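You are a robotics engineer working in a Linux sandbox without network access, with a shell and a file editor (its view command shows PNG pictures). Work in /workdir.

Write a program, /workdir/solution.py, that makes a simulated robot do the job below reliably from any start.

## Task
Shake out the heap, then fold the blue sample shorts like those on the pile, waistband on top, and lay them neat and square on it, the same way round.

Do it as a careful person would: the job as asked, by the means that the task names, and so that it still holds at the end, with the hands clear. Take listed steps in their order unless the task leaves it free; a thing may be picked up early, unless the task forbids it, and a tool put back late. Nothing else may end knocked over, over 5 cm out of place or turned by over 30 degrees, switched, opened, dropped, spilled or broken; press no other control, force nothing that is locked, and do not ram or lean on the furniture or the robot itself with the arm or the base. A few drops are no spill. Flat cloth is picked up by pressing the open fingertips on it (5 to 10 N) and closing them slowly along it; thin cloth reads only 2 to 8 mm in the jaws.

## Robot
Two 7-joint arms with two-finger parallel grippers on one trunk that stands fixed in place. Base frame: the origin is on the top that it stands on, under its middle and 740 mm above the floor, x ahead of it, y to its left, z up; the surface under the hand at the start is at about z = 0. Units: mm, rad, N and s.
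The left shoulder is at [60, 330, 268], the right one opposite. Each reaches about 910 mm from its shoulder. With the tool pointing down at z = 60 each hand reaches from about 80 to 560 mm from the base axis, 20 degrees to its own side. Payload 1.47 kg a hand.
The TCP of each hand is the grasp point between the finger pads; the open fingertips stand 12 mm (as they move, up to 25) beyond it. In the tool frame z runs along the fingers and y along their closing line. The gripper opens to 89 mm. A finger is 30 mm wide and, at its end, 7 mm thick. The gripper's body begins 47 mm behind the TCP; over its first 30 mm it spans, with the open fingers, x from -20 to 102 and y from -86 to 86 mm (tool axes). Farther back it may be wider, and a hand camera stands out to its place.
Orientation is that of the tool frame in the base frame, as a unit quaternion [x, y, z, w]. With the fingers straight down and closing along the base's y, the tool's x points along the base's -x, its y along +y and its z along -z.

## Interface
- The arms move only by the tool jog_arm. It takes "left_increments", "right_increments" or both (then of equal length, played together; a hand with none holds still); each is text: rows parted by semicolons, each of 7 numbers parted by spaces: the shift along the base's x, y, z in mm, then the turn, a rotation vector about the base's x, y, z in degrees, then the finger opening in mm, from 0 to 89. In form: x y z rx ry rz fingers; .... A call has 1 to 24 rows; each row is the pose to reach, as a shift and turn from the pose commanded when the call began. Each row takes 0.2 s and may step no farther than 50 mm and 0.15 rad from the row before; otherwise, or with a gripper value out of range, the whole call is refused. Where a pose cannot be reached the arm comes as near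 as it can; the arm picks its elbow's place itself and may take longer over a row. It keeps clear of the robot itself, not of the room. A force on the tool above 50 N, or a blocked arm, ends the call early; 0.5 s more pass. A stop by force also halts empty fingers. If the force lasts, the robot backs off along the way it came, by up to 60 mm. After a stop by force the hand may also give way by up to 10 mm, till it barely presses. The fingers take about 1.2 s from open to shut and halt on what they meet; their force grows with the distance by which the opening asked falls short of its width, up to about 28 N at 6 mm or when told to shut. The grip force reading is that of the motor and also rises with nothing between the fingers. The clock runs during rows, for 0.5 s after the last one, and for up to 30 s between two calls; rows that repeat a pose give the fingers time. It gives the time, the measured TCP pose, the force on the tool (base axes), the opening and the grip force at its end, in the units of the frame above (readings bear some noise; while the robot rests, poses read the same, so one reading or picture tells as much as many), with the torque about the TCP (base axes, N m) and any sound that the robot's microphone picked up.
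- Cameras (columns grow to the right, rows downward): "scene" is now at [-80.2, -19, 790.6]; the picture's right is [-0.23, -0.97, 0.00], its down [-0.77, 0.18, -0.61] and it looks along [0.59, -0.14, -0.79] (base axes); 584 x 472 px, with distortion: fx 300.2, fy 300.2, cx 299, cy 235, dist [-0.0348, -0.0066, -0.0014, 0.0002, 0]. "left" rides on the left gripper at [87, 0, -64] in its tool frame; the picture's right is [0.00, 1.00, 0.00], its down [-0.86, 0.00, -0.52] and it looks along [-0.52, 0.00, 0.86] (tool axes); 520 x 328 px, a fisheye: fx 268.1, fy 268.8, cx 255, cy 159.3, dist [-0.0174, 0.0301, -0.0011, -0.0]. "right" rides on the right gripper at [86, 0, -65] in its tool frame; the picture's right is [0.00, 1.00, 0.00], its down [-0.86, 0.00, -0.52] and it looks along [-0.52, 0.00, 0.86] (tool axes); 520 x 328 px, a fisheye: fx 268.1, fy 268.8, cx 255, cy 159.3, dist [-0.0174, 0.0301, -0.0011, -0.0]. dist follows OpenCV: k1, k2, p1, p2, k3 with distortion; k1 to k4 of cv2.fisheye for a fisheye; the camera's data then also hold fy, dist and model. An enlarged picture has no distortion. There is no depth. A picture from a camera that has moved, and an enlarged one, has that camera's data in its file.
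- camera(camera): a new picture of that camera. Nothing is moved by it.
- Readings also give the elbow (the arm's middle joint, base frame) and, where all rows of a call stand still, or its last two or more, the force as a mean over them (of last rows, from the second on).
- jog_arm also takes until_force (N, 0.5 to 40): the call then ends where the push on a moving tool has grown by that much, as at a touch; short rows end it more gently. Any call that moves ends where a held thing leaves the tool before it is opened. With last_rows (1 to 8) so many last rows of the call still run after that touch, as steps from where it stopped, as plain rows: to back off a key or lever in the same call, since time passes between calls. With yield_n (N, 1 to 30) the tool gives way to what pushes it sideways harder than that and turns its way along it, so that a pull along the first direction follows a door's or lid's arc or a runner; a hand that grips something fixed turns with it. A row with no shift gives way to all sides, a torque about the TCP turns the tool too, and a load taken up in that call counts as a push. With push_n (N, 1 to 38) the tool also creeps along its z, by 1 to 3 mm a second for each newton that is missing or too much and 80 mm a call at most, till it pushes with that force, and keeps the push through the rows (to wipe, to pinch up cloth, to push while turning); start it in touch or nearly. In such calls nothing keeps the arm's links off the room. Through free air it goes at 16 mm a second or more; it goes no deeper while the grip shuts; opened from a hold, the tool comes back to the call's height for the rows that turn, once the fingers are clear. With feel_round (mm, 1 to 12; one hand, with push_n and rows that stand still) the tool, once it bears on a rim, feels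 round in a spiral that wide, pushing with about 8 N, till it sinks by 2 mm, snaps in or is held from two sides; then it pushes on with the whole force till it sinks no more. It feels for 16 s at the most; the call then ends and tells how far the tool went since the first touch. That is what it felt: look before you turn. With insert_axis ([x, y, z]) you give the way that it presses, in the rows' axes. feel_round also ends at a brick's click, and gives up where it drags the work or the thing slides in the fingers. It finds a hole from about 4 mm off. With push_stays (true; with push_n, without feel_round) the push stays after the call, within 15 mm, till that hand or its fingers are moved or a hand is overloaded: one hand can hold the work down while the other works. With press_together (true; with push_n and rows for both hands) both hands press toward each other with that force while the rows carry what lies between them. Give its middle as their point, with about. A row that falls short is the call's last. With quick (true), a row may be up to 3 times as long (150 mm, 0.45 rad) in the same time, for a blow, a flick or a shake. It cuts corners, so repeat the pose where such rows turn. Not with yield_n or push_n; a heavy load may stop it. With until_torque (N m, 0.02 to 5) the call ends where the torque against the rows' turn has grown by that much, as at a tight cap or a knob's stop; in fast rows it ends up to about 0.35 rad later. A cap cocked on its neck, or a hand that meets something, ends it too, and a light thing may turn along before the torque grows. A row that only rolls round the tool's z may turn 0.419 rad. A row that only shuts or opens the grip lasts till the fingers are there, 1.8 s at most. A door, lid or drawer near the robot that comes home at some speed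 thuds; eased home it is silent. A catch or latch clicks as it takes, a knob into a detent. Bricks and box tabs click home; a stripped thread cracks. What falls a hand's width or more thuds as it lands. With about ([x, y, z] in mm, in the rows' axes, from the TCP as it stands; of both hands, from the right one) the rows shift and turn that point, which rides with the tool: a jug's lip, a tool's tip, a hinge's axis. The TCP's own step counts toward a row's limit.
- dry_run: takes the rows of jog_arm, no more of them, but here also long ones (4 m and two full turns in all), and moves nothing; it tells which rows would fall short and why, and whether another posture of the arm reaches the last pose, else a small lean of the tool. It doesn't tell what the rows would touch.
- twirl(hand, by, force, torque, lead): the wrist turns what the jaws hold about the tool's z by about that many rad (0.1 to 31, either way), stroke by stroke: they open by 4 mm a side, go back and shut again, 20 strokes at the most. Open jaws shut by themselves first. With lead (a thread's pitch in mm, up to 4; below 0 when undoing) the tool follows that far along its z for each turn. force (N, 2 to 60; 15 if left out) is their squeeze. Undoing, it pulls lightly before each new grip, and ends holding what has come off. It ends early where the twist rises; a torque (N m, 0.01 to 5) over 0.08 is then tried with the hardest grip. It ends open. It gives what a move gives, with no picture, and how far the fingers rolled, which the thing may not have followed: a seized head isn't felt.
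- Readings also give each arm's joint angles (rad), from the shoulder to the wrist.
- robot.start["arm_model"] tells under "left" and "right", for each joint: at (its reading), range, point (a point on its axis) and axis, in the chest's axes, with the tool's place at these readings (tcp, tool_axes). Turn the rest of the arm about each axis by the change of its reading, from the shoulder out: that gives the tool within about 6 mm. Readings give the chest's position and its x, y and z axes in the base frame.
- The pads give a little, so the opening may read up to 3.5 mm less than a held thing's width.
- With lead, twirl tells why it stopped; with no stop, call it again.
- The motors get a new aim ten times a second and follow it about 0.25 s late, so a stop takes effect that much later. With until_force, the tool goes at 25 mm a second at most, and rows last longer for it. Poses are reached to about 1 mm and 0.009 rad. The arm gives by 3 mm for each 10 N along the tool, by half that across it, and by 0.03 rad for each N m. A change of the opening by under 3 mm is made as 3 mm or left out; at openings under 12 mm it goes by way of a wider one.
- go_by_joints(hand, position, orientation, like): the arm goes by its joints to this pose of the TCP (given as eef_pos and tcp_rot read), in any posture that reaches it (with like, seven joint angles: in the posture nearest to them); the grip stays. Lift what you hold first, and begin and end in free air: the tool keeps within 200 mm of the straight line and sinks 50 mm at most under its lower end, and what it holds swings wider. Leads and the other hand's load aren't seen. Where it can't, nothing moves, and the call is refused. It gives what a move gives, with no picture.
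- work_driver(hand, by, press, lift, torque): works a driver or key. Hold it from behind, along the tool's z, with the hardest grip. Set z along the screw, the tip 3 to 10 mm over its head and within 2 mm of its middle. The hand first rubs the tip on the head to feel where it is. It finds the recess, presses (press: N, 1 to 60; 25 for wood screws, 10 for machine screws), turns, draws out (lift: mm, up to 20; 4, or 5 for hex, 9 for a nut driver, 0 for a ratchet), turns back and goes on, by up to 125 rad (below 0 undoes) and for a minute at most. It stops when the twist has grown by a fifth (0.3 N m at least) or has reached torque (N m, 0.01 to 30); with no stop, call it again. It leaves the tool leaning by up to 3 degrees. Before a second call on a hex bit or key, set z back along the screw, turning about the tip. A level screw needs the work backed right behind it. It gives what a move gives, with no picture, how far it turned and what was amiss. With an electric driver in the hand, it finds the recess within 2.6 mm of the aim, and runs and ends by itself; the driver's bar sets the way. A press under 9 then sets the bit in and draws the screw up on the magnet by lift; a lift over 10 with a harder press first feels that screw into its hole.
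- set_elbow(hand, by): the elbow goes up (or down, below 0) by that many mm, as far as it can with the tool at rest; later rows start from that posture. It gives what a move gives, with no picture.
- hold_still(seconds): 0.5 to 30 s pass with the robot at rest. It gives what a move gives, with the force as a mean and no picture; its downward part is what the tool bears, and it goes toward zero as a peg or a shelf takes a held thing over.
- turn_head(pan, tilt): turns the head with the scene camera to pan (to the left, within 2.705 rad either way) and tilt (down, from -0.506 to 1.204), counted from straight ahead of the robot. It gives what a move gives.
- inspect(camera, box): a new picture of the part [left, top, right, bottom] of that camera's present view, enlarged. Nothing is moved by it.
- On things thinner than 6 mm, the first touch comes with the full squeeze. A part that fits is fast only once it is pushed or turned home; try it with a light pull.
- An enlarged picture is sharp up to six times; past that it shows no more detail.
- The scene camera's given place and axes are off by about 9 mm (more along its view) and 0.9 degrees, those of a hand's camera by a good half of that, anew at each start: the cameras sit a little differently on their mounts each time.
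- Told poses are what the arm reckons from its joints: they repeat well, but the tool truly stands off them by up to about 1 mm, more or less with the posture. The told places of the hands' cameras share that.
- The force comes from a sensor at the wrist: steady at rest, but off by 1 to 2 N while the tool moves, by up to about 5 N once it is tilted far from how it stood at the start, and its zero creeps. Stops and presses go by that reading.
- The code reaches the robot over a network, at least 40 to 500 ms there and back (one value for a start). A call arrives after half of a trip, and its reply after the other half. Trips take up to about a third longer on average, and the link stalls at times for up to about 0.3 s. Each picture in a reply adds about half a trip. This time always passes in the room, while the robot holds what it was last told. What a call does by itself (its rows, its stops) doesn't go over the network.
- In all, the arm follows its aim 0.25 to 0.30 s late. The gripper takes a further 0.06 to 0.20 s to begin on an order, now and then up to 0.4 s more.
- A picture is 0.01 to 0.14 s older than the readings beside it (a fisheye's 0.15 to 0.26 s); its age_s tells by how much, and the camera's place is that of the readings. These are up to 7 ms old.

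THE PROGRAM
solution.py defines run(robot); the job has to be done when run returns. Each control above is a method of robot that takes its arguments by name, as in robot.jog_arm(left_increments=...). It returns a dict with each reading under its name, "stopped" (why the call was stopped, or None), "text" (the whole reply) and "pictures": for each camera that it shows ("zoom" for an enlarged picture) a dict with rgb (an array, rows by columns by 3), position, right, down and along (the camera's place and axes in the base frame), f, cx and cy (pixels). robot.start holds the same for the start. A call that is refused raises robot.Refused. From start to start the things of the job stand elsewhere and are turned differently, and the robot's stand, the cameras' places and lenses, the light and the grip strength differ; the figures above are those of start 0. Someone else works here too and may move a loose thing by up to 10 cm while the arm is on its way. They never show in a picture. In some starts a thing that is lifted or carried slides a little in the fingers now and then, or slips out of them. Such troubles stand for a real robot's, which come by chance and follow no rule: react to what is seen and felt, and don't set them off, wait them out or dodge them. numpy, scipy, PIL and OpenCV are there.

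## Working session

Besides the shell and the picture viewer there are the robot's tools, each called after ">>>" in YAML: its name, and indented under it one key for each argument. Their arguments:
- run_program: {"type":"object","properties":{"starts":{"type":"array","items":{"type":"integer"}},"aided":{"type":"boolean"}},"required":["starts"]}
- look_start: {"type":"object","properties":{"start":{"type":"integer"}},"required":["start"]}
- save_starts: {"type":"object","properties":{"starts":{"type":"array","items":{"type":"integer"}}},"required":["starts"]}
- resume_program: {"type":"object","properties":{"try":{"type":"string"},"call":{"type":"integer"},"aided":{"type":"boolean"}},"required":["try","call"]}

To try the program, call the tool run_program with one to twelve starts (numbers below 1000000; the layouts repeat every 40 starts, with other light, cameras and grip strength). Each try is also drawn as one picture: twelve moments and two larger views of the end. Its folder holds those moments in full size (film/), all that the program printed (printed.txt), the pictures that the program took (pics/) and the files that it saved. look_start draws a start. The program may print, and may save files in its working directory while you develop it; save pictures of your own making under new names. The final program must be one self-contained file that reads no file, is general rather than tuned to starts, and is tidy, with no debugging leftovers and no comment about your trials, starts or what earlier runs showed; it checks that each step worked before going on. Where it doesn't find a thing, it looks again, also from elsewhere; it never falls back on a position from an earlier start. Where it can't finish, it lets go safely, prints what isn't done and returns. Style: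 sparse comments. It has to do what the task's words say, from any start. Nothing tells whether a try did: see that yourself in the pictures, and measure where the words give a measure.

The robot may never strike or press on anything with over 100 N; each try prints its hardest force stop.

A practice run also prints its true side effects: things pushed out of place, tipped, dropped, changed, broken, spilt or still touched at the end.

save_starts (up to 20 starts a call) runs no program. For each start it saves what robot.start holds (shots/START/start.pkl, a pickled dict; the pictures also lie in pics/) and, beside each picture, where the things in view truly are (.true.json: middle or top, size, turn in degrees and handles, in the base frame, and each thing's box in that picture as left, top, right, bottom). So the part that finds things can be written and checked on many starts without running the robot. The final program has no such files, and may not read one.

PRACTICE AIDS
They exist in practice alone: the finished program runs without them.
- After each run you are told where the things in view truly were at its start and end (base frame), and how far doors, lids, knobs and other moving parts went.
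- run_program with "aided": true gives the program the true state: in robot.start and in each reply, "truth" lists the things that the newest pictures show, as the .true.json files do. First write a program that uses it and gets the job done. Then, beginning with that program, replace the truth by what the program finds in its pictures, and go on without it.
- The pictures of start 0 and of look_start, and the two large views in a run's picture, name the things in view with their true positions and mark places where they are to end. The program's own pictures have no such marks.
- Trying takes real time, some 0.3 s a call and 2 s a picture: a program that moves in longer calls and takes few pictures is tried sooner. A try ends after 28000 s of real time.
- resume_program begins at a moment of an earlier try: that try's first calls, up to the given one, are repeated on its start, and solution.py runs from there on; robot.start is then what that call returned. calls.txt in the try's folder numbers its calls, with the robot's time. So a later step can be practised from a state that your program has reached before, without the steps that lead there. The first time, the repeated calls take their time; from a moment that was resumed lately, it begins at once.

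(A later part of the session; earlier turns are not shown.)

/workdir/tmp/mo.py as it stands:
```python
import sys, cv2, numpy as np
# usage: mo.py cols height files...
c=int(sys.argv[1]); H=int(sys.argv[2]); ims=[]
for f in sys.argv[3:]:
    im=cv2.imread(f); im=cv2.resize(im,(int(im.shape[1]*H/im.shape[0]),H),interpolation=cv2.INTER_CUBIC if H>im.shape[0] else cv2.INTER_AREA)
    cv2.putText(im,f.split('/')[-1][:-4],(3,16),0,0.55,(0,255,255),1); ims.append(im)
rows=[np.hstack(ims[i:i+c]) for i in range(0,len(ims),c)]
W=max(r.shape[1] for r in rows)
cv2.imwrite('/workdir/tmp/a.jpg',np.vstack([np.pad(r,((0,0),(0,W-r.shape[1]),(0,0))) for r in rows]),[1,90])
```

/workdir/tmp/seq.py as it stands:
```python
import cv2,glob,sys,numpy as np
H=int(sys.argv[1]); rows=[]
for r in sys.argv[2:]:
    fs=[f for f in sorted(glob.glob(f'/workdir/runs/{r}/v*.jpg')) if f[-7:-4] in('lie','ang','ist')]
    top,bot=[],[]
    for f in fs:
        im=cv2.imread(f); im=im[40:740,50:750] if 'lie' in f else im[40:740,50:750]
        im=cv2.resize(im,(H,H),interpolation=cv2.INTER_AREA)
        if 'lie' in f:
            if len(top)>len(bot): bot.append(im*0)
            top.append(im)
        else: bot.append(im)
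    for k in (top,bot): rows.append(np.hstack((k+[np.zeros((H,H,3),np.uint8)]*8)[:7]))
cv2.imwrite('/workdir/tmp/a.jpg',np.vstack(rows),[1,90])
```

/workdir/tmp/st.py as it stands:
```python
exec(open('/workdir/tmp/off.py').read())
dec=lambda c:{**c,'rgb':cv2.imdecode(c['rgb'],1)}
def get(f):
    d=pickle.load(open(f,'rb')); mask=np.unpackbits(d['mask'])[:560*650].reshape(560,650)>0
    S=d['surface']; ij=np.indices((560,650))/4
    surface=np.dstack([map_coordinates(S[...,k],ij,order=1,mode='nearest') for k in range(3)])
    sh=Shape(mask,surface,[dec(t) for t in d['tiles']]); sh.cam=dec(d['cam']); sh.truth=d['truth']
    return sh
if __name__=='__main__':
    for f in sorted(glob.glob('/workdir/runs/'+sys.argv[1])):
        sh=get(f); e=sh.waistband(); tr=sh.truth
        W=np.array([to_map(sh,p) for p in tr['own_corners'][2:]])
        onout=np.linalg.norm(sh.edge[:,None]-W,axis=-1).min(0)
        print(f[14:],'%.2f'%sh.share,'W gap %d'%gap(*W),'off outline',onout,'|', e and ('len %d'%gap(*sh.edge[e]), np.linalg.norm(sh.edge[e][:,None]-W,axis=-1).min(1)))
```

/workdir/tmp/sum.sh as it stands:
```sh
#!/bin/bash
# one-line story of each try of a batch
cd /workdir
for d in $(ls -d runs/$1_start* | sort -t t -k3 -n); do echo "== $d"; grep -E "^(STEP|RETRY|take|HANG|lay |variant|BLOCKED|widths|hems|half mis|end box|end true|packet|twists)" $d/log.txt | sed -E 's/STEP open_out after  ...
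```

```bash
cd /workdir && tmp/sum.sh 033 | sed -E 's/lay strip [0-9]+ \[[^]]*\] [-0-9.]+; //g; s/lay \(([0-9]+), [0-9.]+, [0-9]+\)/lay\1/g; s/twists \[[^]]*\]; //g; s/ 0\]/]/g' | cut -c1-1100; grep -B6 "RETRY the cloth slipped" runs/033_start*/log.txt | grep -v truth | cut -c6-175
```

```text
== runs/033_start0
o15; take one 0.29 left; HANG W- 369 500 232 25; o31; take two 0.52 444; RETRY the cloth slipped out of the fingers; o49; take one 0.39 right; HANG -H 549 23 362 501; o65; take waist 0.53 187 side -1; variant 2; HANG W- 299 149 418 37 166; lay460 [280 -200] 24.0; HALVE@82 t147; RETRY a corner is not where it should be; o88; take two 0.65 319; HANG H- 407 158 28 258 247; lay440 [310 -140] 30.0; o106; take two 0.62 381; HANG HW 479 353 8 143 38; lay500 [295 -125] 6.0; o124; take one 0.45 left; HANG H- 11 556 540 376; o141; 
== runs/033_start2
o15; take one 0.27 right; HANG -- 476 194 66 324; o31; take two 0.44 438; HANG -H 480 49 212 16 269; lay500 [220 -110] 18.0; o49; take one 0.37 left; HANG -- 199 426 427 359; o66; take two 0.41 380; HANG W- 407 147 325 41 229; lay440 [220 -80] 12.0; o83; take one 0.56 left; HANG H- 570 10 356 543; o102; take waist 0.56 247 side -1; variant 1; HANG WW 234 370 286 30 42; lay460 [190 -80] 6.0; HALVE@121 t231; hems [306 293] [43 -51]; RETRY the shorts do not lie flat; o129; 
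== runs/033_start3
o15; take one 0.26 left; HANG W- 365 488 215 27; o31; take two 0.49 462; HANG HW 480 355 34 208 15; lay440 [235 -80] 0.0; o49; take two 0.63 455; HANG HH 482 9 30 352 364; lay440 [235 -170] 6.0; o68; take waist 0.66 232 side -1; variant 0; HANG WW 245 393 397 17 7; lay460 [175 -95] 6.0; HALVE@84 t181; hems [384 383] [39 -24]; hems [384 384] [-20 -20]; widths waist 6.4 legs 5.2; STACK@107 t237; half misfit 7.9 astray 20 fold 221 width 5 229 slant 2.2; INSPECT@121 t270; end box [-128 -116] [112 126]; end true corners [[99, -108, 51], [99, 59, 51], [-118, 126, 41], [-124, -98, 60]] own [[99, 59, 51], [117, 34, 39], [22, 106, 79], [-6, 115, 43]] neck [-104 125] top 80.0 open 0.32; packet off 19 misfit 4.7 astray 9 turn -2.7; 
== runs/033_start5
o15; take one 0.29 right; HANG -W 273 401 228 41; o31; take one 0.40 left; HANG H- 454 34 336 433; o47; take two 0.45 453; HANG HH 482 12 36 318 323; lay380 [295 -20] 42.0; o64; take waist 0.68 234 side -1; variant 1; HANG WW 225 393 369 26 34; lay460 [355 -260] 42.0; HALVE@81 t149; hems [321 340] [80 22]; RETRY a corner is not where it should be; o92; take two 0.85 340; HANG HH 483 31 13 347 346; lay380 [295 -20] 42.0; o108; take two 0.72 391; HANG WH 480 336 4 195 32; lay380 [295 -20] 42.0; o128; 
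== runs/033_start9
o15; take one 0.29 left; HANG -- 211 307 286 231; o31; take one 0.29 left; HANG W- 350 336 73 43; o47; take one 0.38 left; HANG -- 179 435 423 384; o63; take two 0.38 379; HANG H- 400 137 29 48 222; lay440 [280 -35] 30.0; o80; take one 0.56 left; HANG -- 105 545 486 248; o99; take two 0.48 486; RETRY the cloth slipped out of the fingers; o117; 
== runs/033_start12
o15; take one 0.29 left; HANG -- 236 313 285 233; o31; take one 0.32 left; HANG -- 509 34 293 459; o47; take two 0.48 457; HANG -- 475 64 62 274 223; lay440 [265 -80] 30.0; o65; take waist 0.70 241 side -1; variant 1; HANG WW 237 395 385 34 41; lay460 [310 -230] 36.0; HALVE@84 t182; hems [380 376] [32 -19]; hems [378 378] [-16 -16]; widths waist 6.5 legs 4.0; STACK@111 t238; half misfit 13.1 astray 95 fold 220 width 11 317 slant 0.0; RETRY the halves do not lie on each other; o117; 
== runs/033_start14
o15; take one 0.29 right; HANG -W 251 401 231 48; o31; take one 0.39 right; HANG -H 544 32 354 512; o47; take two 0.48 491; HANG HH 482 49 31 348 345; lay440 [295 -125] 30.0; o64; take waist 0.60 256 side -1; variant 0; HANG WW 265 381 379 10 20; lay460 [280 -185] 30.0; HALVE@83 t157; hems [359 389] [17 -49]; hems [362 362] [14 14]; widths waist 6.3 legs 4.0; STACK@110 t204; half misfit 5.9 astray 22 fold 223 width 5 220 slant 4.7; BLOCKED arms -1 {'left': (array([121., 187., 147]), np.float64(-43.676564296624676), array([-29., 6.,])), 'right': (array([243., 68., 147]), np.float64(-43.26480216831659), array([-31., -15.,]))}; RETRY the hands did not get where they should; o128; 
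== runs/033_start22
o15; take one 0.29 left; HANG -- 229 255 238 236; o31; take one 0.33 left; HANG -- 395 437 138 67; o47; take two 0.40 422; HANG H- 458 355 16 147 76; lay380 [250 -80] -6.0; o65; take one 0.45 left; HANG H- 3 555 517 373; o82; take waist 0.47 187 side 1; variant 0; HANG H- 215 310 43 56 73; lay460 [190 -65] 0.0; HALVE@99 t189; RETRY one leg lies over the other; o105; take two 0.52 335; HANG -H 459 34 111 213 312; lay380 [250 -155] 0.0; o123; 
== runs/033_start29
o15; take one 0.29 left; RETRY the cloth slipped out of the fingers; o26; take one 0.38 left; HANG H- 12 137 317 353; o43; take one 0.37 left; HANG W- 427 321 35 92; o59; take two 0.45 378; HANG HW 480 14 336 44 233; lay440 [295 -110] 30.0; o76; take two 0.39 373; HANG HH 481 17 27 346 209; lay500 [280 -185] 18.0; o94; take one 0.47 left; HANG W- 541 385 0 237; o111; take two 0.49 488; HANG HW 480 15 363 11 203; lay440 [295 -110] 30.0; o129; 
== runs/033_start33
o15; take one 0.28 left; HANG -- 443 226 34 302; o31; take one 0.43 left; HANG H- 29 498 468 258; o48; take waist 0.52 190 side 1; variant 2; HANG WH 301 386 50 191 8; lay460 [295 -215] 30.0; HALVE@64 t114; RETRY one leg lies over the other; o72; take two 0.66 351; HANG H- 424 22 133 283 272; lay440 [295 -125] 30.0; o93; take one 0.44 left; HANG W- 515 375 11 227; o112; take two 0.48 464; HANG HW 480 26 336 19 183; lay440 [295 -125] 30.0; o130; 
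== runs/033_start35
o15; take one 0.29 left; HANG -- 258 253 227 239; o31; take one 0.30 left; HANG W- 469 129 36 272; o47; take two 0.50 449; HANG HW 479 17 132 31 213; lay380 [250 -65] 0.0; o65; take one 0.38 left; HANG -- 228 389 328 208; o82; take one 0.32 left; HANG H- 524 20 315 488; o98; take two 0.47 489; HANG HH 481 12 10 126 272; lay380 [250 85] 0.0; o116; take two 0.44 437; HANG WH 479 298 11 196 30; lay380 [250 -170] 0.0; o134; 
== runs/033_start36
o15; take one 0.27 right; HANG -- 435 200 38 317; o31; take two 0.41 410; HANG -- 451 98 190 55 182; lay440 [235 10] -6.0; o48; take one 0.42 left; HANG -- 376 209 292 359; o65; take one 0.36 left; HANG W- 420 408 36 66; o81; take two 0.40 376; RETRY the cloth slipped out of the fingers; o99; take one 0.36 left; RETRY the cloth slipped out of the fingers; o109; take one 0.34 left; HANG W- 410 349 10 71; o125; 
033_start0/log.txt-r t56.7 [ 625. -148.  160.] err [-2. -1. -5.] face -50 [ 0. -0.] F [-1.  1. -0.] w 3.9 g 28.2 q 0.3 0.5 0.0 1.6 -0.0 1.0 1.2 el-296 199s
033_start0/log.txt-l t59.0 [391.  19. 520.] err [ 0. -0.  1.] face -96 [ 2. -2.] F [ 0. -1. -1.] w 2.7 g 4.6 q 0.7 0.1 0.0 1.0 -0.0 1.9 -0.9 el-606 213s
033_start0/log.txt-r t59.0 [ 469. -419.  520.] err [-0.  0.  0.] face -93 [-0.  0.] F [-0.  1. -1.] w 3.9 g 28.0 q 0.0 0.0 -0.2 1.1 0.0 2.0 1.4 el-171 213s
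033_start0/log.txt-l t62.0 [381.  76. 521.] err [ 0. -0. -0.] face -96 [ 2. -2.] F [ 0. -0. -1.] w 0.0 g 19.0 q 0.7 -0.1 -0.0 1.3 0.0 1.9 -1.0 el-607 229s
033_start0/log.txt-r t62.0 [ 479. -476.  520.] err [ 0. -1.  0.] face -93 [ 3. -1.] F [-0. -0. -1.] w 3.9 g 27.3 q -0.1 0.1 -0.3 1.1 0.0 1.9 1.3 el-171 229s
033_start0/log.txt-    ['stopped in row 6 (left hand): the held thing left the tool; the commanded pose is now the measured one']
033_start0/log.txt:RETRY the cloth slipped out of the fingers

033_start29/log.txt-l t20.8 [425. -63.  30.] err [1. 1. 0.] face -72 [-0. -0.] F [ 0. -0.  0.] w 44.4 g 0.0 q 0.5 0.5 0.3 2.0 -0.2 0.7 -0.3 el-639 22s
033_start29/log.txt-l t29.0 [426. -62.  30.] err [ 1. -2. -2.] face -72 [-0. -1.] F [ 1. -1.  6.] w 6.8 g 10.7 q 0.5 0.5 0.3 2.0 -0.2 0.7 -0.3 el-639 64s
033_start29/log.txt-l t30.3 [427. -64. 200.] err [-1.  2. -4.] face -72 [-0. -1.] F [ 0. -0. -1.] w 5.2 g 5.8 q 0.5 0.3 0.4 1.8 -0.1 1.1 -0.4 el-624 73s
033_start29/log.txt-l t32.5 [445. -50. 600.] err [ 0. -0. -0.] face -72 [ 22. -22.] F [ 1. -0. -2.] w 5.2 g 5.5 q 0.4 0.1 0.4 1.1 -0.0 1.5 -0.5 el-609 85s
033_start29/log.txt-l t34.0 [445. -50. 600.] err [-15. -15. -59.] face -72 [ 22. -22.] F [ 1. -0.  0.] w 0.0 g 20.3 q 0.4 -0.1 0.4 1.4 0.0 1.2 -0.5 el-593 94s
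033_start29/log.txt-    ['stopped in row 4 (left hand): the held thing left the tool; the commanded pose is now the measured one']
033_start29/log.txt:RETRY the cloth slipped out of the fingers

033_start36/log.txt-r t162.8 [ 296. -198.  160.] err [-2. -1. -3.] face 48 [-4. -4.] F [ 0.  1. -1.] w 8.1 g 26.9 q 0.3 -0.6 0.2 2.7 0.1 1.1 -0.4 el-149 846s
033_start36/log.txt-l t164.9 [370.  63. 520.] err [-1.  1.  0.] face -86 [ 0. -0.] F [-0. -1. -1.] w 5.7 g 5.1 q 0.5 -0.0 0.2 1.2 0.0 2.0 -0.8 el-294 859s
033_start36/log.txt-r t164.9 [ 370. -313.  520.] err [-0. -0.  0.] face 75 [ 0. -0.] F [ 0.  1. -1.] w 7.6 g 26.8 q 0.3 -0.4 -0.2 1.5 -0.1 2.0 -1.2 el-210 859s
033_start36/log.txt-l t167.0 [369. 155. 520.] err [  0. -56.   0.] face -86 [ 0. -0.] F [-0. -0. -0.] w 0.0 g 22.9 q 0.5 -0.1 0.1 1.3 0.0 2.0 -0.9 el-276 877s
033_start36/log.txt-r t167.0 [ 370. -405.  520.] err [-0. 57. -0.] face 75 [ 0. -0.] F [ 0.  0. -2.] w 7.6 g 26.2 q 0.3 -0.4 -0.2 1.5 -0.1 2.0 -1.3 el-209 877s
033_start36/log.txt-    ['stopped in row 4 (left hand): the held thing left the tool; the commanded pose is now the measured one']
033_start36/log.txt:RETRY the cloth slipped out of the fingers

033_start36/log.txt-l t189.8 [ 377. -178.   70.] err [-1.  0.  0.] face -115 [-0. -0.] F [ 0.  0. -1.] w 44.0 g 0.0 q 0.7 0.6 0.3 1.7 -0.2 0.9 -0.8 el-406 988s
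033_start36/log.txt-l t191.0 [ 377. -178.   30.] err [0. 0. 1.] face -115 [-0. -0.] F [-0.  0.  1.] w 44.3 g 0.4 q 0.7 0.7 0.3 1.7 -0.3 0.8 -0.8 el-415 990s
033_start36/log.txt-l t199.7 [ 377. -178.   31.] err [ 0. -1. -3.] face -115 [ 0. -0.] F [-1.  0.  6.] w 6.8 g 7.5 q 0.8 0.7 0.3 1.7 -0.3 0.8 -0.8 el-416 1036s
033_start36/log.txt-l t201.1 [ 378. -179.  200.] err [ 0.  2. -4.] face -115 [ 0. -0.] F [ 0.  1. -1.] w 5.7 g 4.1 q 0.7 0.5 0.4 1.5 -0.2 1.2 -0.9 el-382 1045s
033_start36/log.txt-l t202.8 [325. -50. 600.] err [ 10. -26. -81.] face -115 [ 10. -15.] F [-0.  0. -1.] w 0.0 g 22.6 q 0.6 -0.1 0.4 1.4 0.0 1.5 -1.0 el-271 1055s
033_start36/log.txt-    ['stopped in row 5 (left hand): the held thing left the tool; the commanded pose is now the measured one']
033_start36/log.txt:RETRY the cloth slipped out of the fingers

033_start9/log.txt-r t208.6 [ 516. -232.  160.] err [-2. -0. -3.] face -72 [-0. -0.] F [-0.  0. -1.] w 6.5 g 13.7 q 0.1 0.1 0.2 2.2 -0.0 0.9 1.5 el-148 1029s
033_start9/log.txt-l t210.6 [448. 186. 520.] err [-0. -1.  0.] face 73 [-0.  0.] F [-0. -0. -1.] w 4.2 g 2.8 q 0.4 0.0 -0.1 1.2 -0.0 2.0 1.6 el-578 1041s
033_start9/log.txt-r t210.6 [ 532. -286.  520.] err [ 0. -0. -1.] face -73 [6. 1.] F [-1.  0. -1.] w 6.5 g 13.5 q 0.0 0.1 0.1 1.1 -0.0 1.9 1.4 el-153 1041s
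033_start9/log.txt-l t213.5 [441. 225. 520.] err [-0. -1. -0.] face 73 [-0.  0.] F [-0.  0.  0.] w 0.0 g 20.9 q 0.4 -0.1 -0.1 1.2 -0.0 2.0 1.6 el-573 1054s
033_start9/log.txt-r t213.5 [ 539. -326.  519.] err [-0.  1.  0.] face -73 [8. 1.] F [-1.  0. -2.] w 6.5 g 12.7 q -0.0 0.1 0.1 1.1 0.0 1.8 1.3 el-146 1054s
033_start9/log.txt-    ['stopped in row 5 (left hand): the held thing left the tool; the commanded pose is now the measured one']
033_start9/log.txt:RETRY the cloth slipped out of the fingers
```

```bash
cd /workdir && sed -i 's/(k+\[np.zeros((H,H,3),np.uint8)\]\*8)\[:7\]/(k+[np.zeros((H,H,3),np.uint8)]*9)[:8]/' tmp/seq.py && python3 tmp/seq.py 200 033_start0 033_start2 033_start5 033_start9 033_start22 && cp tmp/a.jpg tmp/a1.jpg
```

```text
(no output)
```

View /workdir/tmp/a1.jpg

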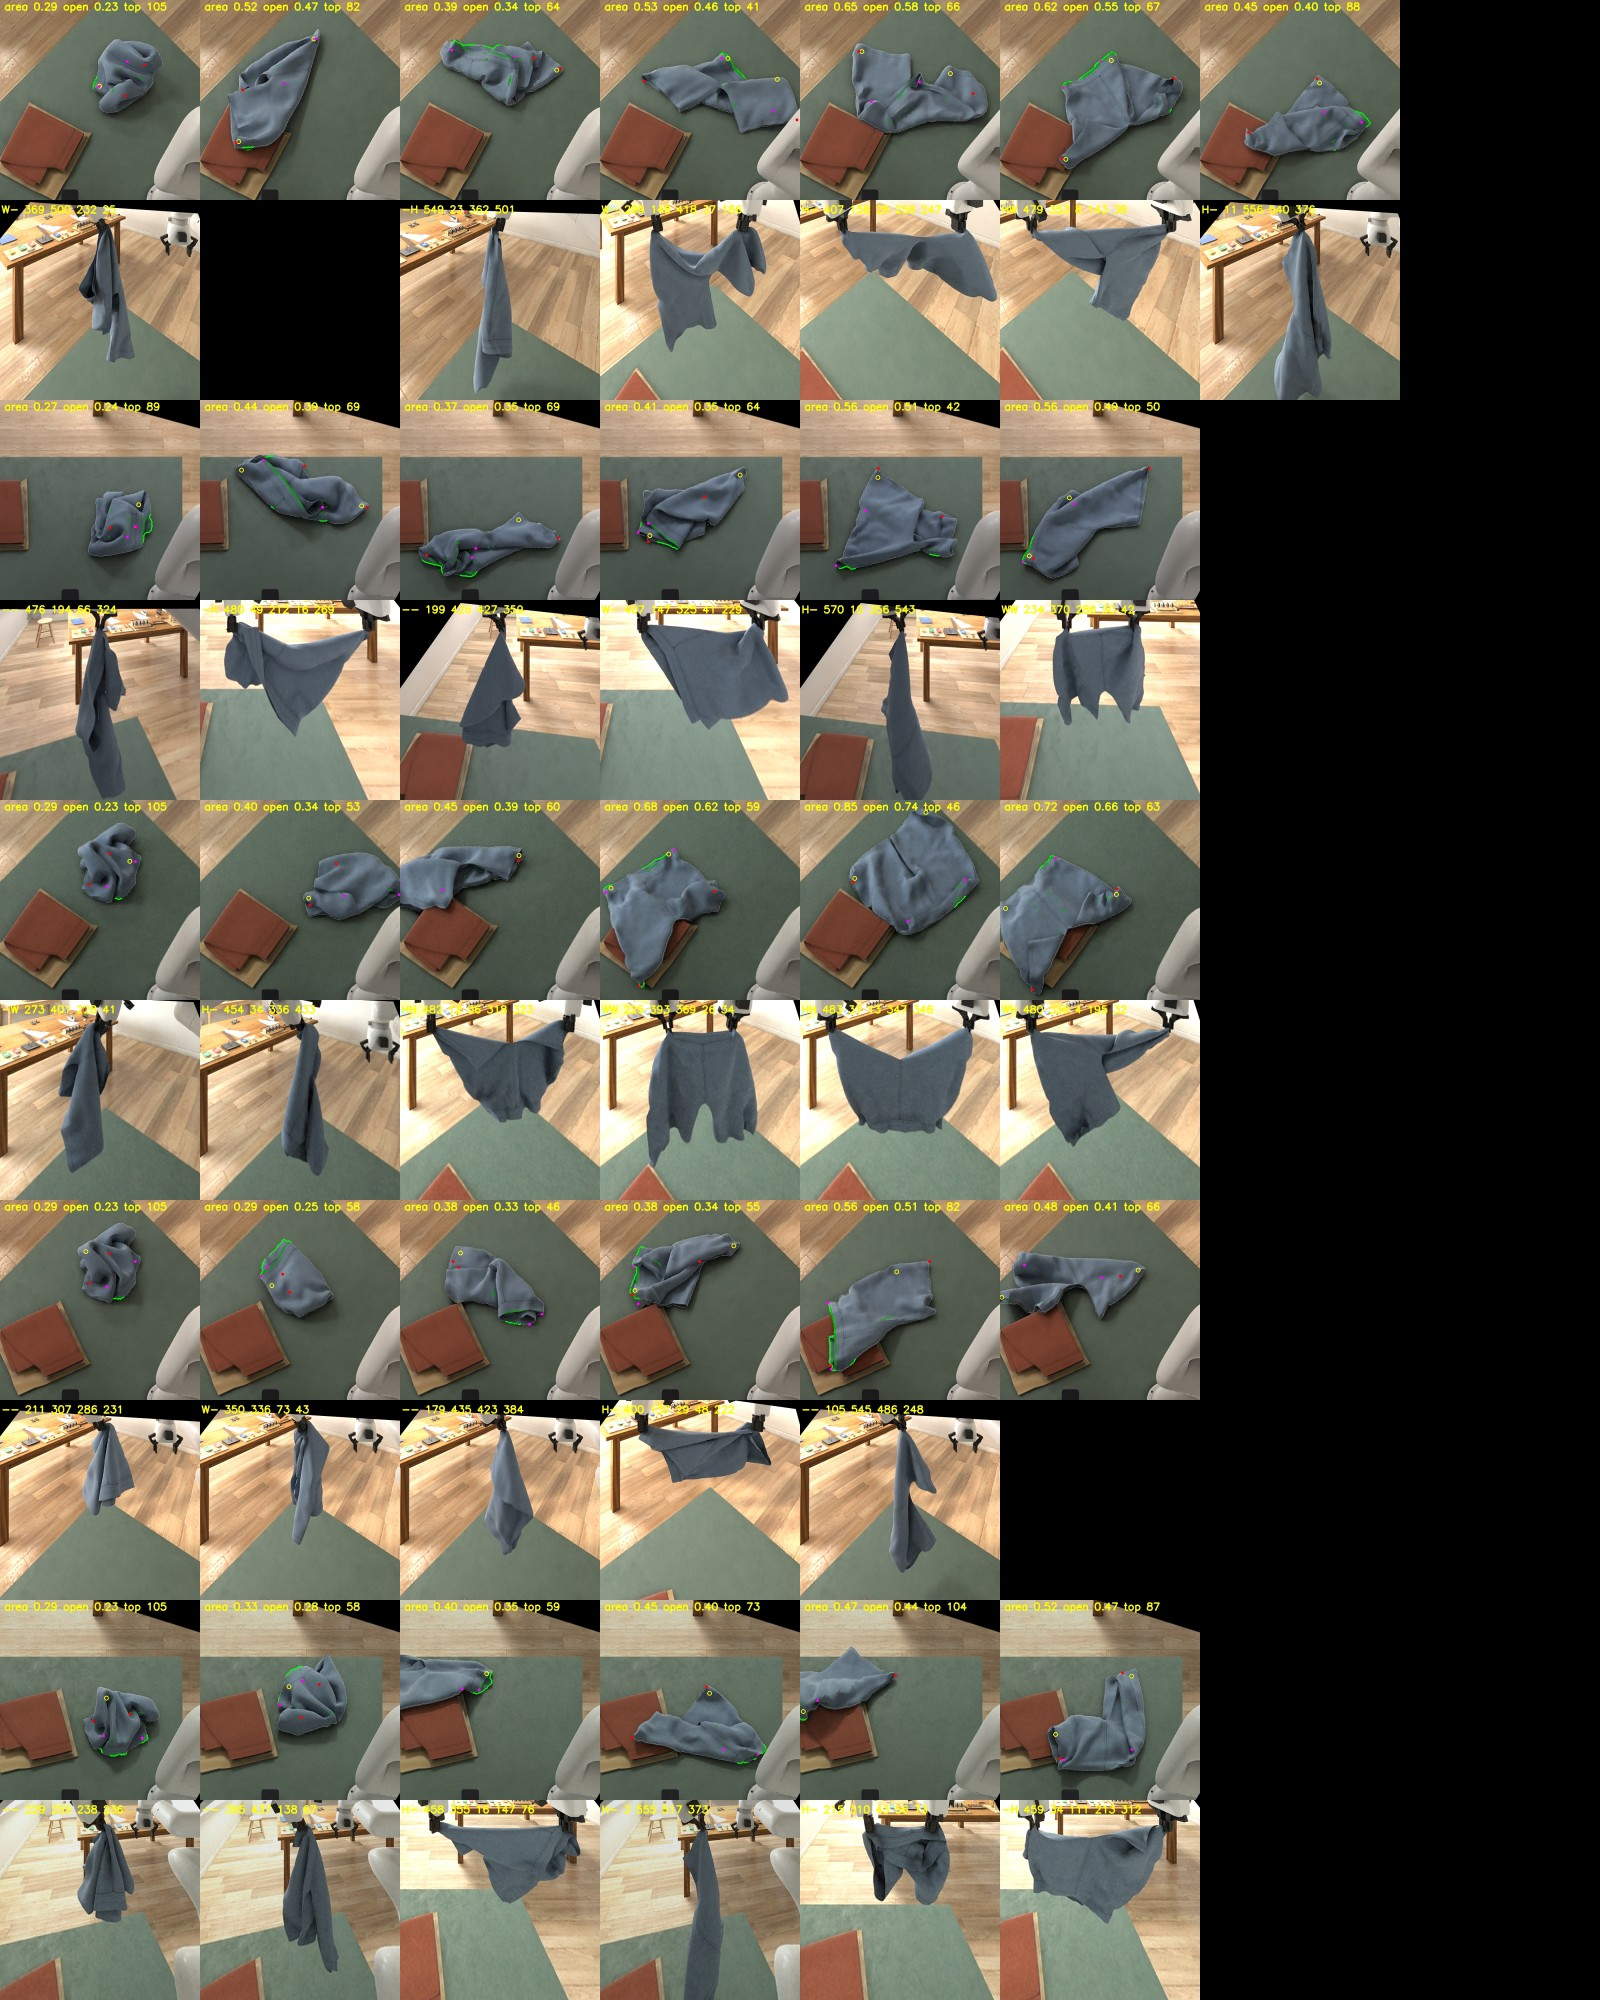

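```bash
cd /workdir && python3 tmp/mo.py 5 330 $(ls runs/033_start3/v*_open.jpg | head -1) $(ls runs/033_start14/v*_open.jpg | head -1) $(ls runs/033_start12/v*_open.jpg | head -1) $(ls runs/033_start5/v*_open.jpg | head -1) $(ls runs/033_start2/v*_open.jpg | head -1) runs/033_start3/v*_half.jpg runs/033_start14/v*_half.jpg runs/033_start12/v*_half.jpg $(ls runs/033_start12/v*_open.jpg | tail -1) runs/033_start3/v*_end.jpg; cat tmp/t2.py
```

```text
exec(open('/workdir/tmp/st.py').read().split("if __name__")[0])
import os
cache='/workdir/tmp/shapes.pkl'
S=pickle.load(open(cache,'rb')) if os.path.exists(cache) else {}
for f in sorted(glob.glob('/workdir/runs/02[59]_*/v*.pkl')+glob.glob('/workdir/runs/03*/v*.pkl')):
    if f not in S and (f.endswith('lie.pkl') or f.endswith('open.pkl')):
        sh=get(f)
        if sh.share<0.36: S[f]=None; continue
        S[f]=dict(edge=sh.edge,fill=sh.fill,band=sh.band,corners=sh.corners,inward=sh.inward,share=sh.share,W=np.array([to_map(sh,p) for p in sh.truth['own_corners']]))
pickle.dump(S,open(cache,'wb'))
tp=0
for f,d in S.items():
    if d is None: continue
    sh=Shape.__new__(Shape); sh.__dict__.update(d); e=sh.waistband(); W=d['W'][2:]
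    free=gap(*W)>215 and np.linalg.norm(sh.edge[:,None]-W,axis=-1).min(0).max()<25
    name=f[14:-4]
    if e is not None:
        err=min(np.linalg.norm(e-W,axis=1).max(),np.linalg.norm(e[::-1]-W,axis=1).max())
        if err<40: tp+=1
        else: print('FP',name,'%.2f'%d['share'],round(gap(*e)),round(err))
    elif free: print('miss',name,'%.2f'%d['share'],round(gap(*W)),d['band'].sum())
print(tp,len(S))
```

View /workdir/tmp/a.jpg

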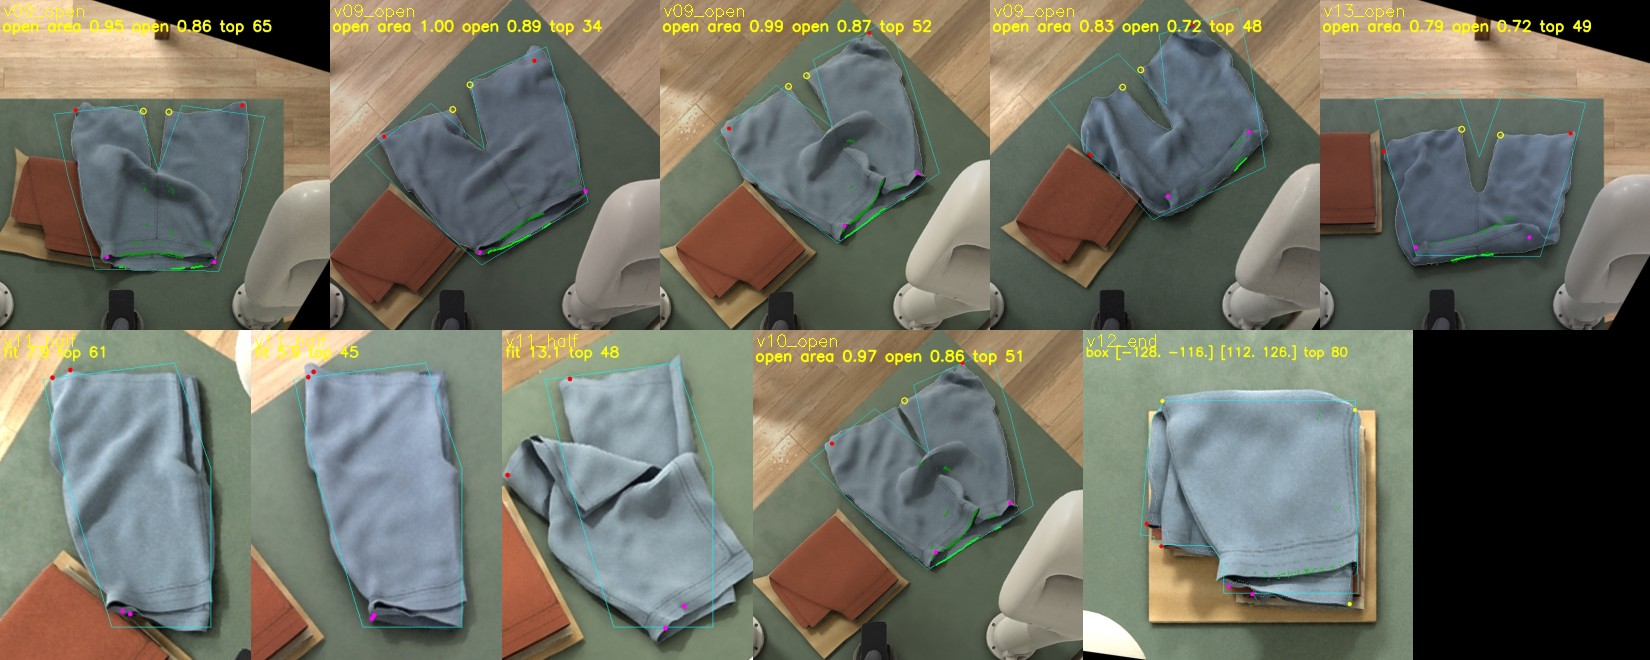

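```bash
cd /workdir; ls; wc -l src/*.py; cat build.sh; cat src/a_geom.py src/dev.py
```

```text
__pycache__
build.sh
pics
runs
shots
solution.py
src
start0
tmp
   73 src/a_geom.py
  375 src/b_vision.py
  308 src/c_motion.py
  127 src/d_room.py
  153 src/dev.py
  418 src/e_job.py
 1454 total
#!/bin/bash
# usage: build.sh [extra files...]  (dev build)
cd /workdir; cat src/a_geom.py src/dev.py src/b_vision.py src/c_motion.py src/d_room.py src/e_job.py "$@" > solution.py; python3 -m py_compile solution.py
"""Shake out the blue shorts, fold them like those on the pile and lay them on it."""
from functools import partial
from itertools import permutations, product, takewhile

import cv2
import numpy as np
from scipy.ndimage import map_coordinates, maximum_filter1d, minimum_filter1d
from scipy.optimize import least_squares, minimize
from scipy.spatial.transform import Rotation as Rot

HANDS = ('left', 'right')
SIDES = (('left', 1), ('right', -1))
OTHER = {'left': 'right', 'right': 'left'}
SHOULDER = {'left': np.array([60., 330., 268.]), 'right': np.array([60., -330., 268.])}
UP = np.array([0., 0., 1.])


class Retry(Exception):
    """A step did not work; the garment has to be taken up again."""


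class Missed(Retry):
    """A pinch came up empty; the garment still lies as it did."""


class Stuck(Exception):
    """The job cannot be finished."""


def unit(v):
    v = np.asarray(v, float)
    return v / (np.linalg.norm(v, axis=-1, keepdims=True) + 1e-9)


def at(p, z):
    return np.array([p[0], p[1], z], float)


def gap(p, q):
    return float(np.hypot(p[0] - q[0], p[1] - q[1]))


def heading(v):
    return float(np.degrees(np.arctan2(v[1], v[0])))


def way(degrees):
    return np.array([np.cos(np.radians(degrees)), np.sin(np.radians(degrees)), 0.])


def wrap(angle, period=360):
    return (angle + period / 2) % period - period / 2


def bearing(hand, p):
    return heading(at(p, 0) - SHOULDER[hand])


class Frame:
    """A level frame on the table."""

    def __init__(self, origin, yaw):
        self.origin, self.yaw = at(origin, 0), float(yaw)
        self.x, self.y = way(yaw), way(yaw + 90)

    def point(self, x, y, z=0.):
        return self.origin + x * self.x + y * self.y + z * UP

    def world(self, xy, z=0.):
        return self.origin + np.asarray(xy, float) @ np.array([self.x, self.y]) + z * UP

    def local(self, p):
        return (np.asarray(p, float)[..., :2] - self.origin[:2]) @ np.array([self.x[:2], self.y[:2]]).T


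import time as _time
np.set_printoptions(precision=0, suppress=True, linewidth=250)
_T0 = _time.time()
_N = [0]
_TRUTH = [None]
def log(*a):
    with open('log.txt', 'a') as f: print(*a, file=f)
def log_truth(r):
    for t in r.get('truth', []):
        if 'blue' in t['name']:
            _TRUTH[0] = t
            log('   truth', 'open', t.get('lies_open'), 'top', t.get('top_z'), 'corners', np.array(t['own_corners']).astype(int).tolist(), 'neck', t.get('neck'))
def log_jog(a, goals):
    r = a.last
    for h, (p, q, w) in goals.items():
        f, l = a.stance(h)
        log(h[0], 't%.1f' % r['clock'], p, 'err', a.position(h) - p, 'face', round(f), l[:2], 'F', a.force(h), 'w', a.width(h), 'g', r[h + '_grip_force'],
            'q', ' '.join('%.1f' % v for v in r[h + '_joint angles']), 'el%d' % (a.table.local(r[h + '_elbow'])[1] - a.table.wall) if a.table else '', '%ds' % (_time.time() - _T0))
    ex = [l for l in r['text'].split('\n') if not l.startswith(('left_', 'right_', 'chest', 'head', 'clock', 'left joints', 'right joints', 'stops so', 'hardest', 'truth'))]
    if ex: log('   ', str(ex)[:300])
def held(arms):
    t = arms.last.get('truth') or []
    t = [x for x in t if 'blue' in x['name']] or [_TRUTH[0]]
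    if not t[0]: return '??'
    c = np.array(t[0]['own_corners']); out = ''
    for h in HANDS:
        d = np.linalg.norm(c - arms.position(h), axis=1)
        out += 'HHWW'[np.argmin(d)] if d.min() < 60 else '-'
    return out
def to_map(shape, p):
    S = shape.surface[::2, ::2]; d = np.linalg.norm(project(shape.cam, S) - project(shape.cam, np.array(p, float)), axis=-1)
    return MAP_XY[::2, ::2].reshape(-1, 2)[np.argmin(d)]
def snap_shape(shape, name, marks=(), arms=None, lines=()):
    hang = np.ptp(shape.surface[..., 2]) > 200
    S = cv2.resize(shape.surface.astype(np.float32), None, fx=2, fy=2)
    im = sample(shape.cam, shape.cam['rgb'], S)[..., ::-1]
    im = np.clip(im * 150 / max(60, np.percentile(im[im > 0], 80)), 0, 255).astype(np.uint8).copy()
    px = lambda p: (int(p[1] - MAP_LOW[1]), int(p[0] - MAP_LOW[0]))
    for p, b in zip(shape.edge, shape.band): cv2.circle(im, px(p), 2 if b else 0, (0, 255, 0) if b else (255, 255, 255), -1)
    for p in shape.waist: cv2.circle(im, px(p), 1, (0, 160, 0), -1)
    for p in marks: cv2.circle(im, px(p), 7, (0, 255, 255), 2)
    for l in lines: cv2.polylines(im, [np.array([px(p) for p in l])], True, (255, 255, 0), 1)
    t = _TRUTH[0]; text = name + ' area %.2f' % (shape.share)
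    if t:
        for i, p in enumerate(t['own_corners']): cv2.circle(im, px(to_map(shape, p)), 5, (0, 0, 255) if i < 2 else (255, 0, 255), -1)
        text += ' x ' + ' '.join('%d' % ((np.array(p) - shape.surface[0, 0]) @ unit(np.cross(shape.surface[0, 0] - shape.surface[9, 0], shape.surface[0, 0] - shape.surface[0, 9]))) for p in t['own_corners']) if hang else ' open %.2f top %d' % (t['lies_open'], t['top_z'])
    im = (im[60:860, 300:1100][:, ::-1] if hang else im[200:1000, 200:1000][::-1, ::-1]).copy()
    cv2.putText(im, text, (5, 75), 0, 1.2, (0, 255, 255), 3)
    if arms: cv2.putText(im, 'span %d %s w %.1f %.1f' % (arms.span(), held(arms), arms.width('left'), arms.width('right')), (5, 120), 0, 1.2, (0, 255, 255), 3)
    _N[0] += 1
    cv2.imwrite('v%02d_%s.jpg' % (_N[0], name), im)
    import pickle
    enc = lambda c: {**c, 'rgb': cv2.imencode('.png', c['rgb'])[1]}
    pickle.dump({'cam': enc(shape.cam), 'tiles': [enc(c) for c in shape.tiles], 'truth': t, 'surface': shape.surface[::4, ::4].astype(np.float32), 'mask': np.packbits(shape.mask)}, open('v%02d_%s.pkl' % (_N[0], name), 'wb'))

def save_job(job):
    import pickle
    pickle.dump({'fix': job.eye.fix, 'tint': job.eye.tint, 'told': job.eye.told, 'cam': job.cam0}, open('job.pkl', 'wb'))
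def restore(robot, folder, fix=None):
    import pickle, json, glob, os
    job = Job(robot); job.arms.last = robot.hold_still(seconds=0.5); eye = job.eye = Eye.__new__(Eye); eye.robot = robot
    folder = '/workdir/runs/' + folder
    if fix is None:
        d = pickle.load(open(folder + '/job.pkl', 'rb')); eye.fix, eye.tint, eye.told, cam = d['fix'], d['tint'], d['told'], d['cam']
    else:
        def load(p):
            c = {k: (np.array(v) if isinstance(v, list) else v) for k, v in json.load(open(p[:-4] + '.json')).items()}; c['rgb'] = cv2.imread(p)[:, :, ::-1]; return c
        fs = sorted(glob.glob(folder + '/pics/*scene.png')); eye.told = load(fs[1]); eye.tint = table_colour(eye.told)
        eye.fix = np.array([*np.radians(np.array(fix[:3]) / 10), *fix[3:]]); cam = remounted(load(fs[2]), eye.fix)
    eye.whole = lambda: cam; job.survey(); del eye.whole
    job.arms.opening = {h: 0 if job.arms.width(h) < 15 else job.arms.width(h) for h in HANDS}
    return job
def photo(job, name, points=None, margin=40):
    cam = job.eye.close_up(np.array(points), margin) if points is not None else job.eye.whole()
    _N[0] += 1
    cv2.imwrite('v%02d_%s.jpg' % (_N[0], name), cam['rgb'][..., ::-1])
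_CALLS = [0]; _LIMIT = [230]; _STOP = []
class Counted:
    def __init__(self, robot): self._r = robot
    def __getattr__(self, name):
        v = getattr(self._r, name)
        if name in ('start', 'Refused'): return v
        def call(**k):
            _CALLS[0] += 1
            return v(**k)
        return call


def snap_packet(job, shape, name='end'):
    pile = job.pile; g = np.stack(np.mgrid[-190:190:0.6, -190:190:0.6], -1)[::-1, ::-1].transpose(1, 0, 2)
    S = pile.world(g, 53); im = sample(shape.cam, shape.cam['rgb'], S)[::-1, :, ::-1]
    im = np.clip(im * 170 / np.percentile(im, 85), 0, 255).astype(np.uint8).copy()
    px = lambda q: (int((190 - q[0]) / 0.6), int((190 + q[1]) / 0.6))
    cv2.polylines(im, [np.array([px(q) for q in FOLDED])], True, (255, 255, 0), 1)
    for q in pile.local(shape.edge): cv2.circle(im, px(q), 0, (255, 255, 255), -1)
    for q in pile.local(shape.waist)[::3]: cv2.circle(im, px(q), 1, (0, 200, 0), -1)
    xy = pile.local(shape.cells); t = _TRUTH[0]; text = 'box %s %s' % (xy.min(0), xy.max(0))
    log('end', text)
    if t:
        for q in pile.local(t['corners']): cv2.circle(im, px(q), 4, (0, 255, 255), -1)
        for i, q in enumerate(pile.local(t['own_corners'])): cv2.circle(im, px(q), 4, (0, 0, 255) if i < 2 else (255, 0, 255), -1)
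        text += ' top %d' % t['top_z']
        f = lambda k: np.round(np.column_stack([pile.local(t[k]), np.array(t[k])[:, 2]])).astype(int).tolist()
        log('end true corners', f('corners'), 'own', f('own_corners'), 'neck', pile.local(t['neck']), 'top', t['top_z'], 'open', t['lies_open'])
    cv2.putText(im, text, (5, 50), 0, 0.8, (0, 255, 255), 2)
    _N[0] += 1
    cv2.imwrite('v%02d_%s.jpg' % (_N[0], name), im)
    import pickle
    enc = lambda c: {**c, 'rgb': cv2.imencode('.png', c['rgb'])[1]}
    pickle.dump({'cam': enc(shape.cam), 'tiles': [enc(c) for c in shape.tiles], 'truth': t, 'surface': shape.surface[::4, ::4].astype(np.float32), 'mask': np.packbits(shape.mask), 'pile': (pile.origin, pile.yaw)}, open('v%02d_%s.pkl' % (_N[0], name), 'wb'))
def hand_photo(job, hand, name):
    r = job.robot.camera(camera=hand); _N[0] += 1
    cv2.imwrite('v%02d_%s.jpg' % (_N[0], name), r['pictures'][hand]['rgb'][..., ::-1])
def snap_half(job, frame, name='half', shape=None):
    shape = shape or job.lying()
    frame, misfit = fit_outline(shape.mask, HALF, frames_over(shape.mask, HALF, frame.yaw + np.arange(-30, 31, 5)))
    g = np.stack(np.mgrid[-50:450:0.9, -60:320:0.9], -1)
    im = sample(shape.cam, shape.cam['rgb'], frame.world(g, 10))[::-1, ::-1, ::-1]
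    im = np.clip(im * 170 / np.percentile(im, 85), 0, 255).astype(np.uint8).copy()
    px = lambda q: (int((320 - q[1]) / 0.9), int((450 - q[0]) / 0.9))
    cv2.polylines(im, [np.array([px(q) for q in HALF])], True, (255, 255, 0), 1)
    t = _TRUTH[0]; text = 'fit %.1f' % misfit
    if t:
        for i, q in enumerate(frame.local(t['own_corners'])): cv2.circle(im, px(q), 4, (0, 0, 255) if i < 2 else (255, 0, 255), -1)
        text += ' top %d' % t['top_z']
        log('half', text, np.round(np.column_stack([frame.local(t['own_corners']), np.array(t['own_corners'])[:, 2]])).astype(int).tolist())
    cv2.putText(im, text, (5, 45), 0, 0.8, (0, 255, 255), 2)
    _N[0] += 1
    cv2.imwrite('v%02d_%s.jpg' % (_N[0], name), im)
    import pickle
    enc = lambda c: {**c, 'rgb': cv2.imencode('.png', c['rgb'])[1]}
    pickle.dump({'cam': enc(shape.cam), 'tiles': [enc(c) for c in shape.tiles], 'truth': t, 'surface': shape.surface[::4, ::4].astype(np.float32), 'mask': np.packbits(shape.mask), 'frame': (frame.origin, frame.yaw)}, open('v%02d_%s.pkl' % (_N[0], name), 'wb'))
    return shape, frame

def snap_hang(job):
    arms = job.arms; hands = arms.shut()
    if len(hands) == 2: place = arms.middle()
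    else:
        p = arms.position(hands[0]); place = Frame(p, heading(p - job.eye.told['position']))
    depth, y = np.mgrid[-80:620:1., 350:-350:-1.][..., None]
    surface = place.origin + y * place.y + (arms.position(hands[0])[2] - depth) * UP
    cam = job.eye.close_up(surface[::20, ::20].reshape(-1, 3))
    im = sample(cam, cam['rgb'], surface)[..., ::-1]
    im = np.pad(np.clip(im * 150 / max(60, np.percentile(im[im > 0], 60)), 0, 255).astype(np.uint8), ((40, 60), (50, 50), (0, 0)))
    t = _TRUTH[0]; text = held(arms) + (' %d' % arms.span() if len(hands) == 2 else '')
    if t:
        d = arms.position(hands[0])[2] - np.array(t['own_corners'])[:, 2]; text += ' ' + ' '.join('%d' % v for v in d)
    log('HANG', text)
    cv2.putText(im, text, (55, 85), 0, 1.2, (0, 255, 255), 3)
    _N[0] += 1
    cv2.imwrite('v%02d_hang.jpg' % _N[0], im)
```

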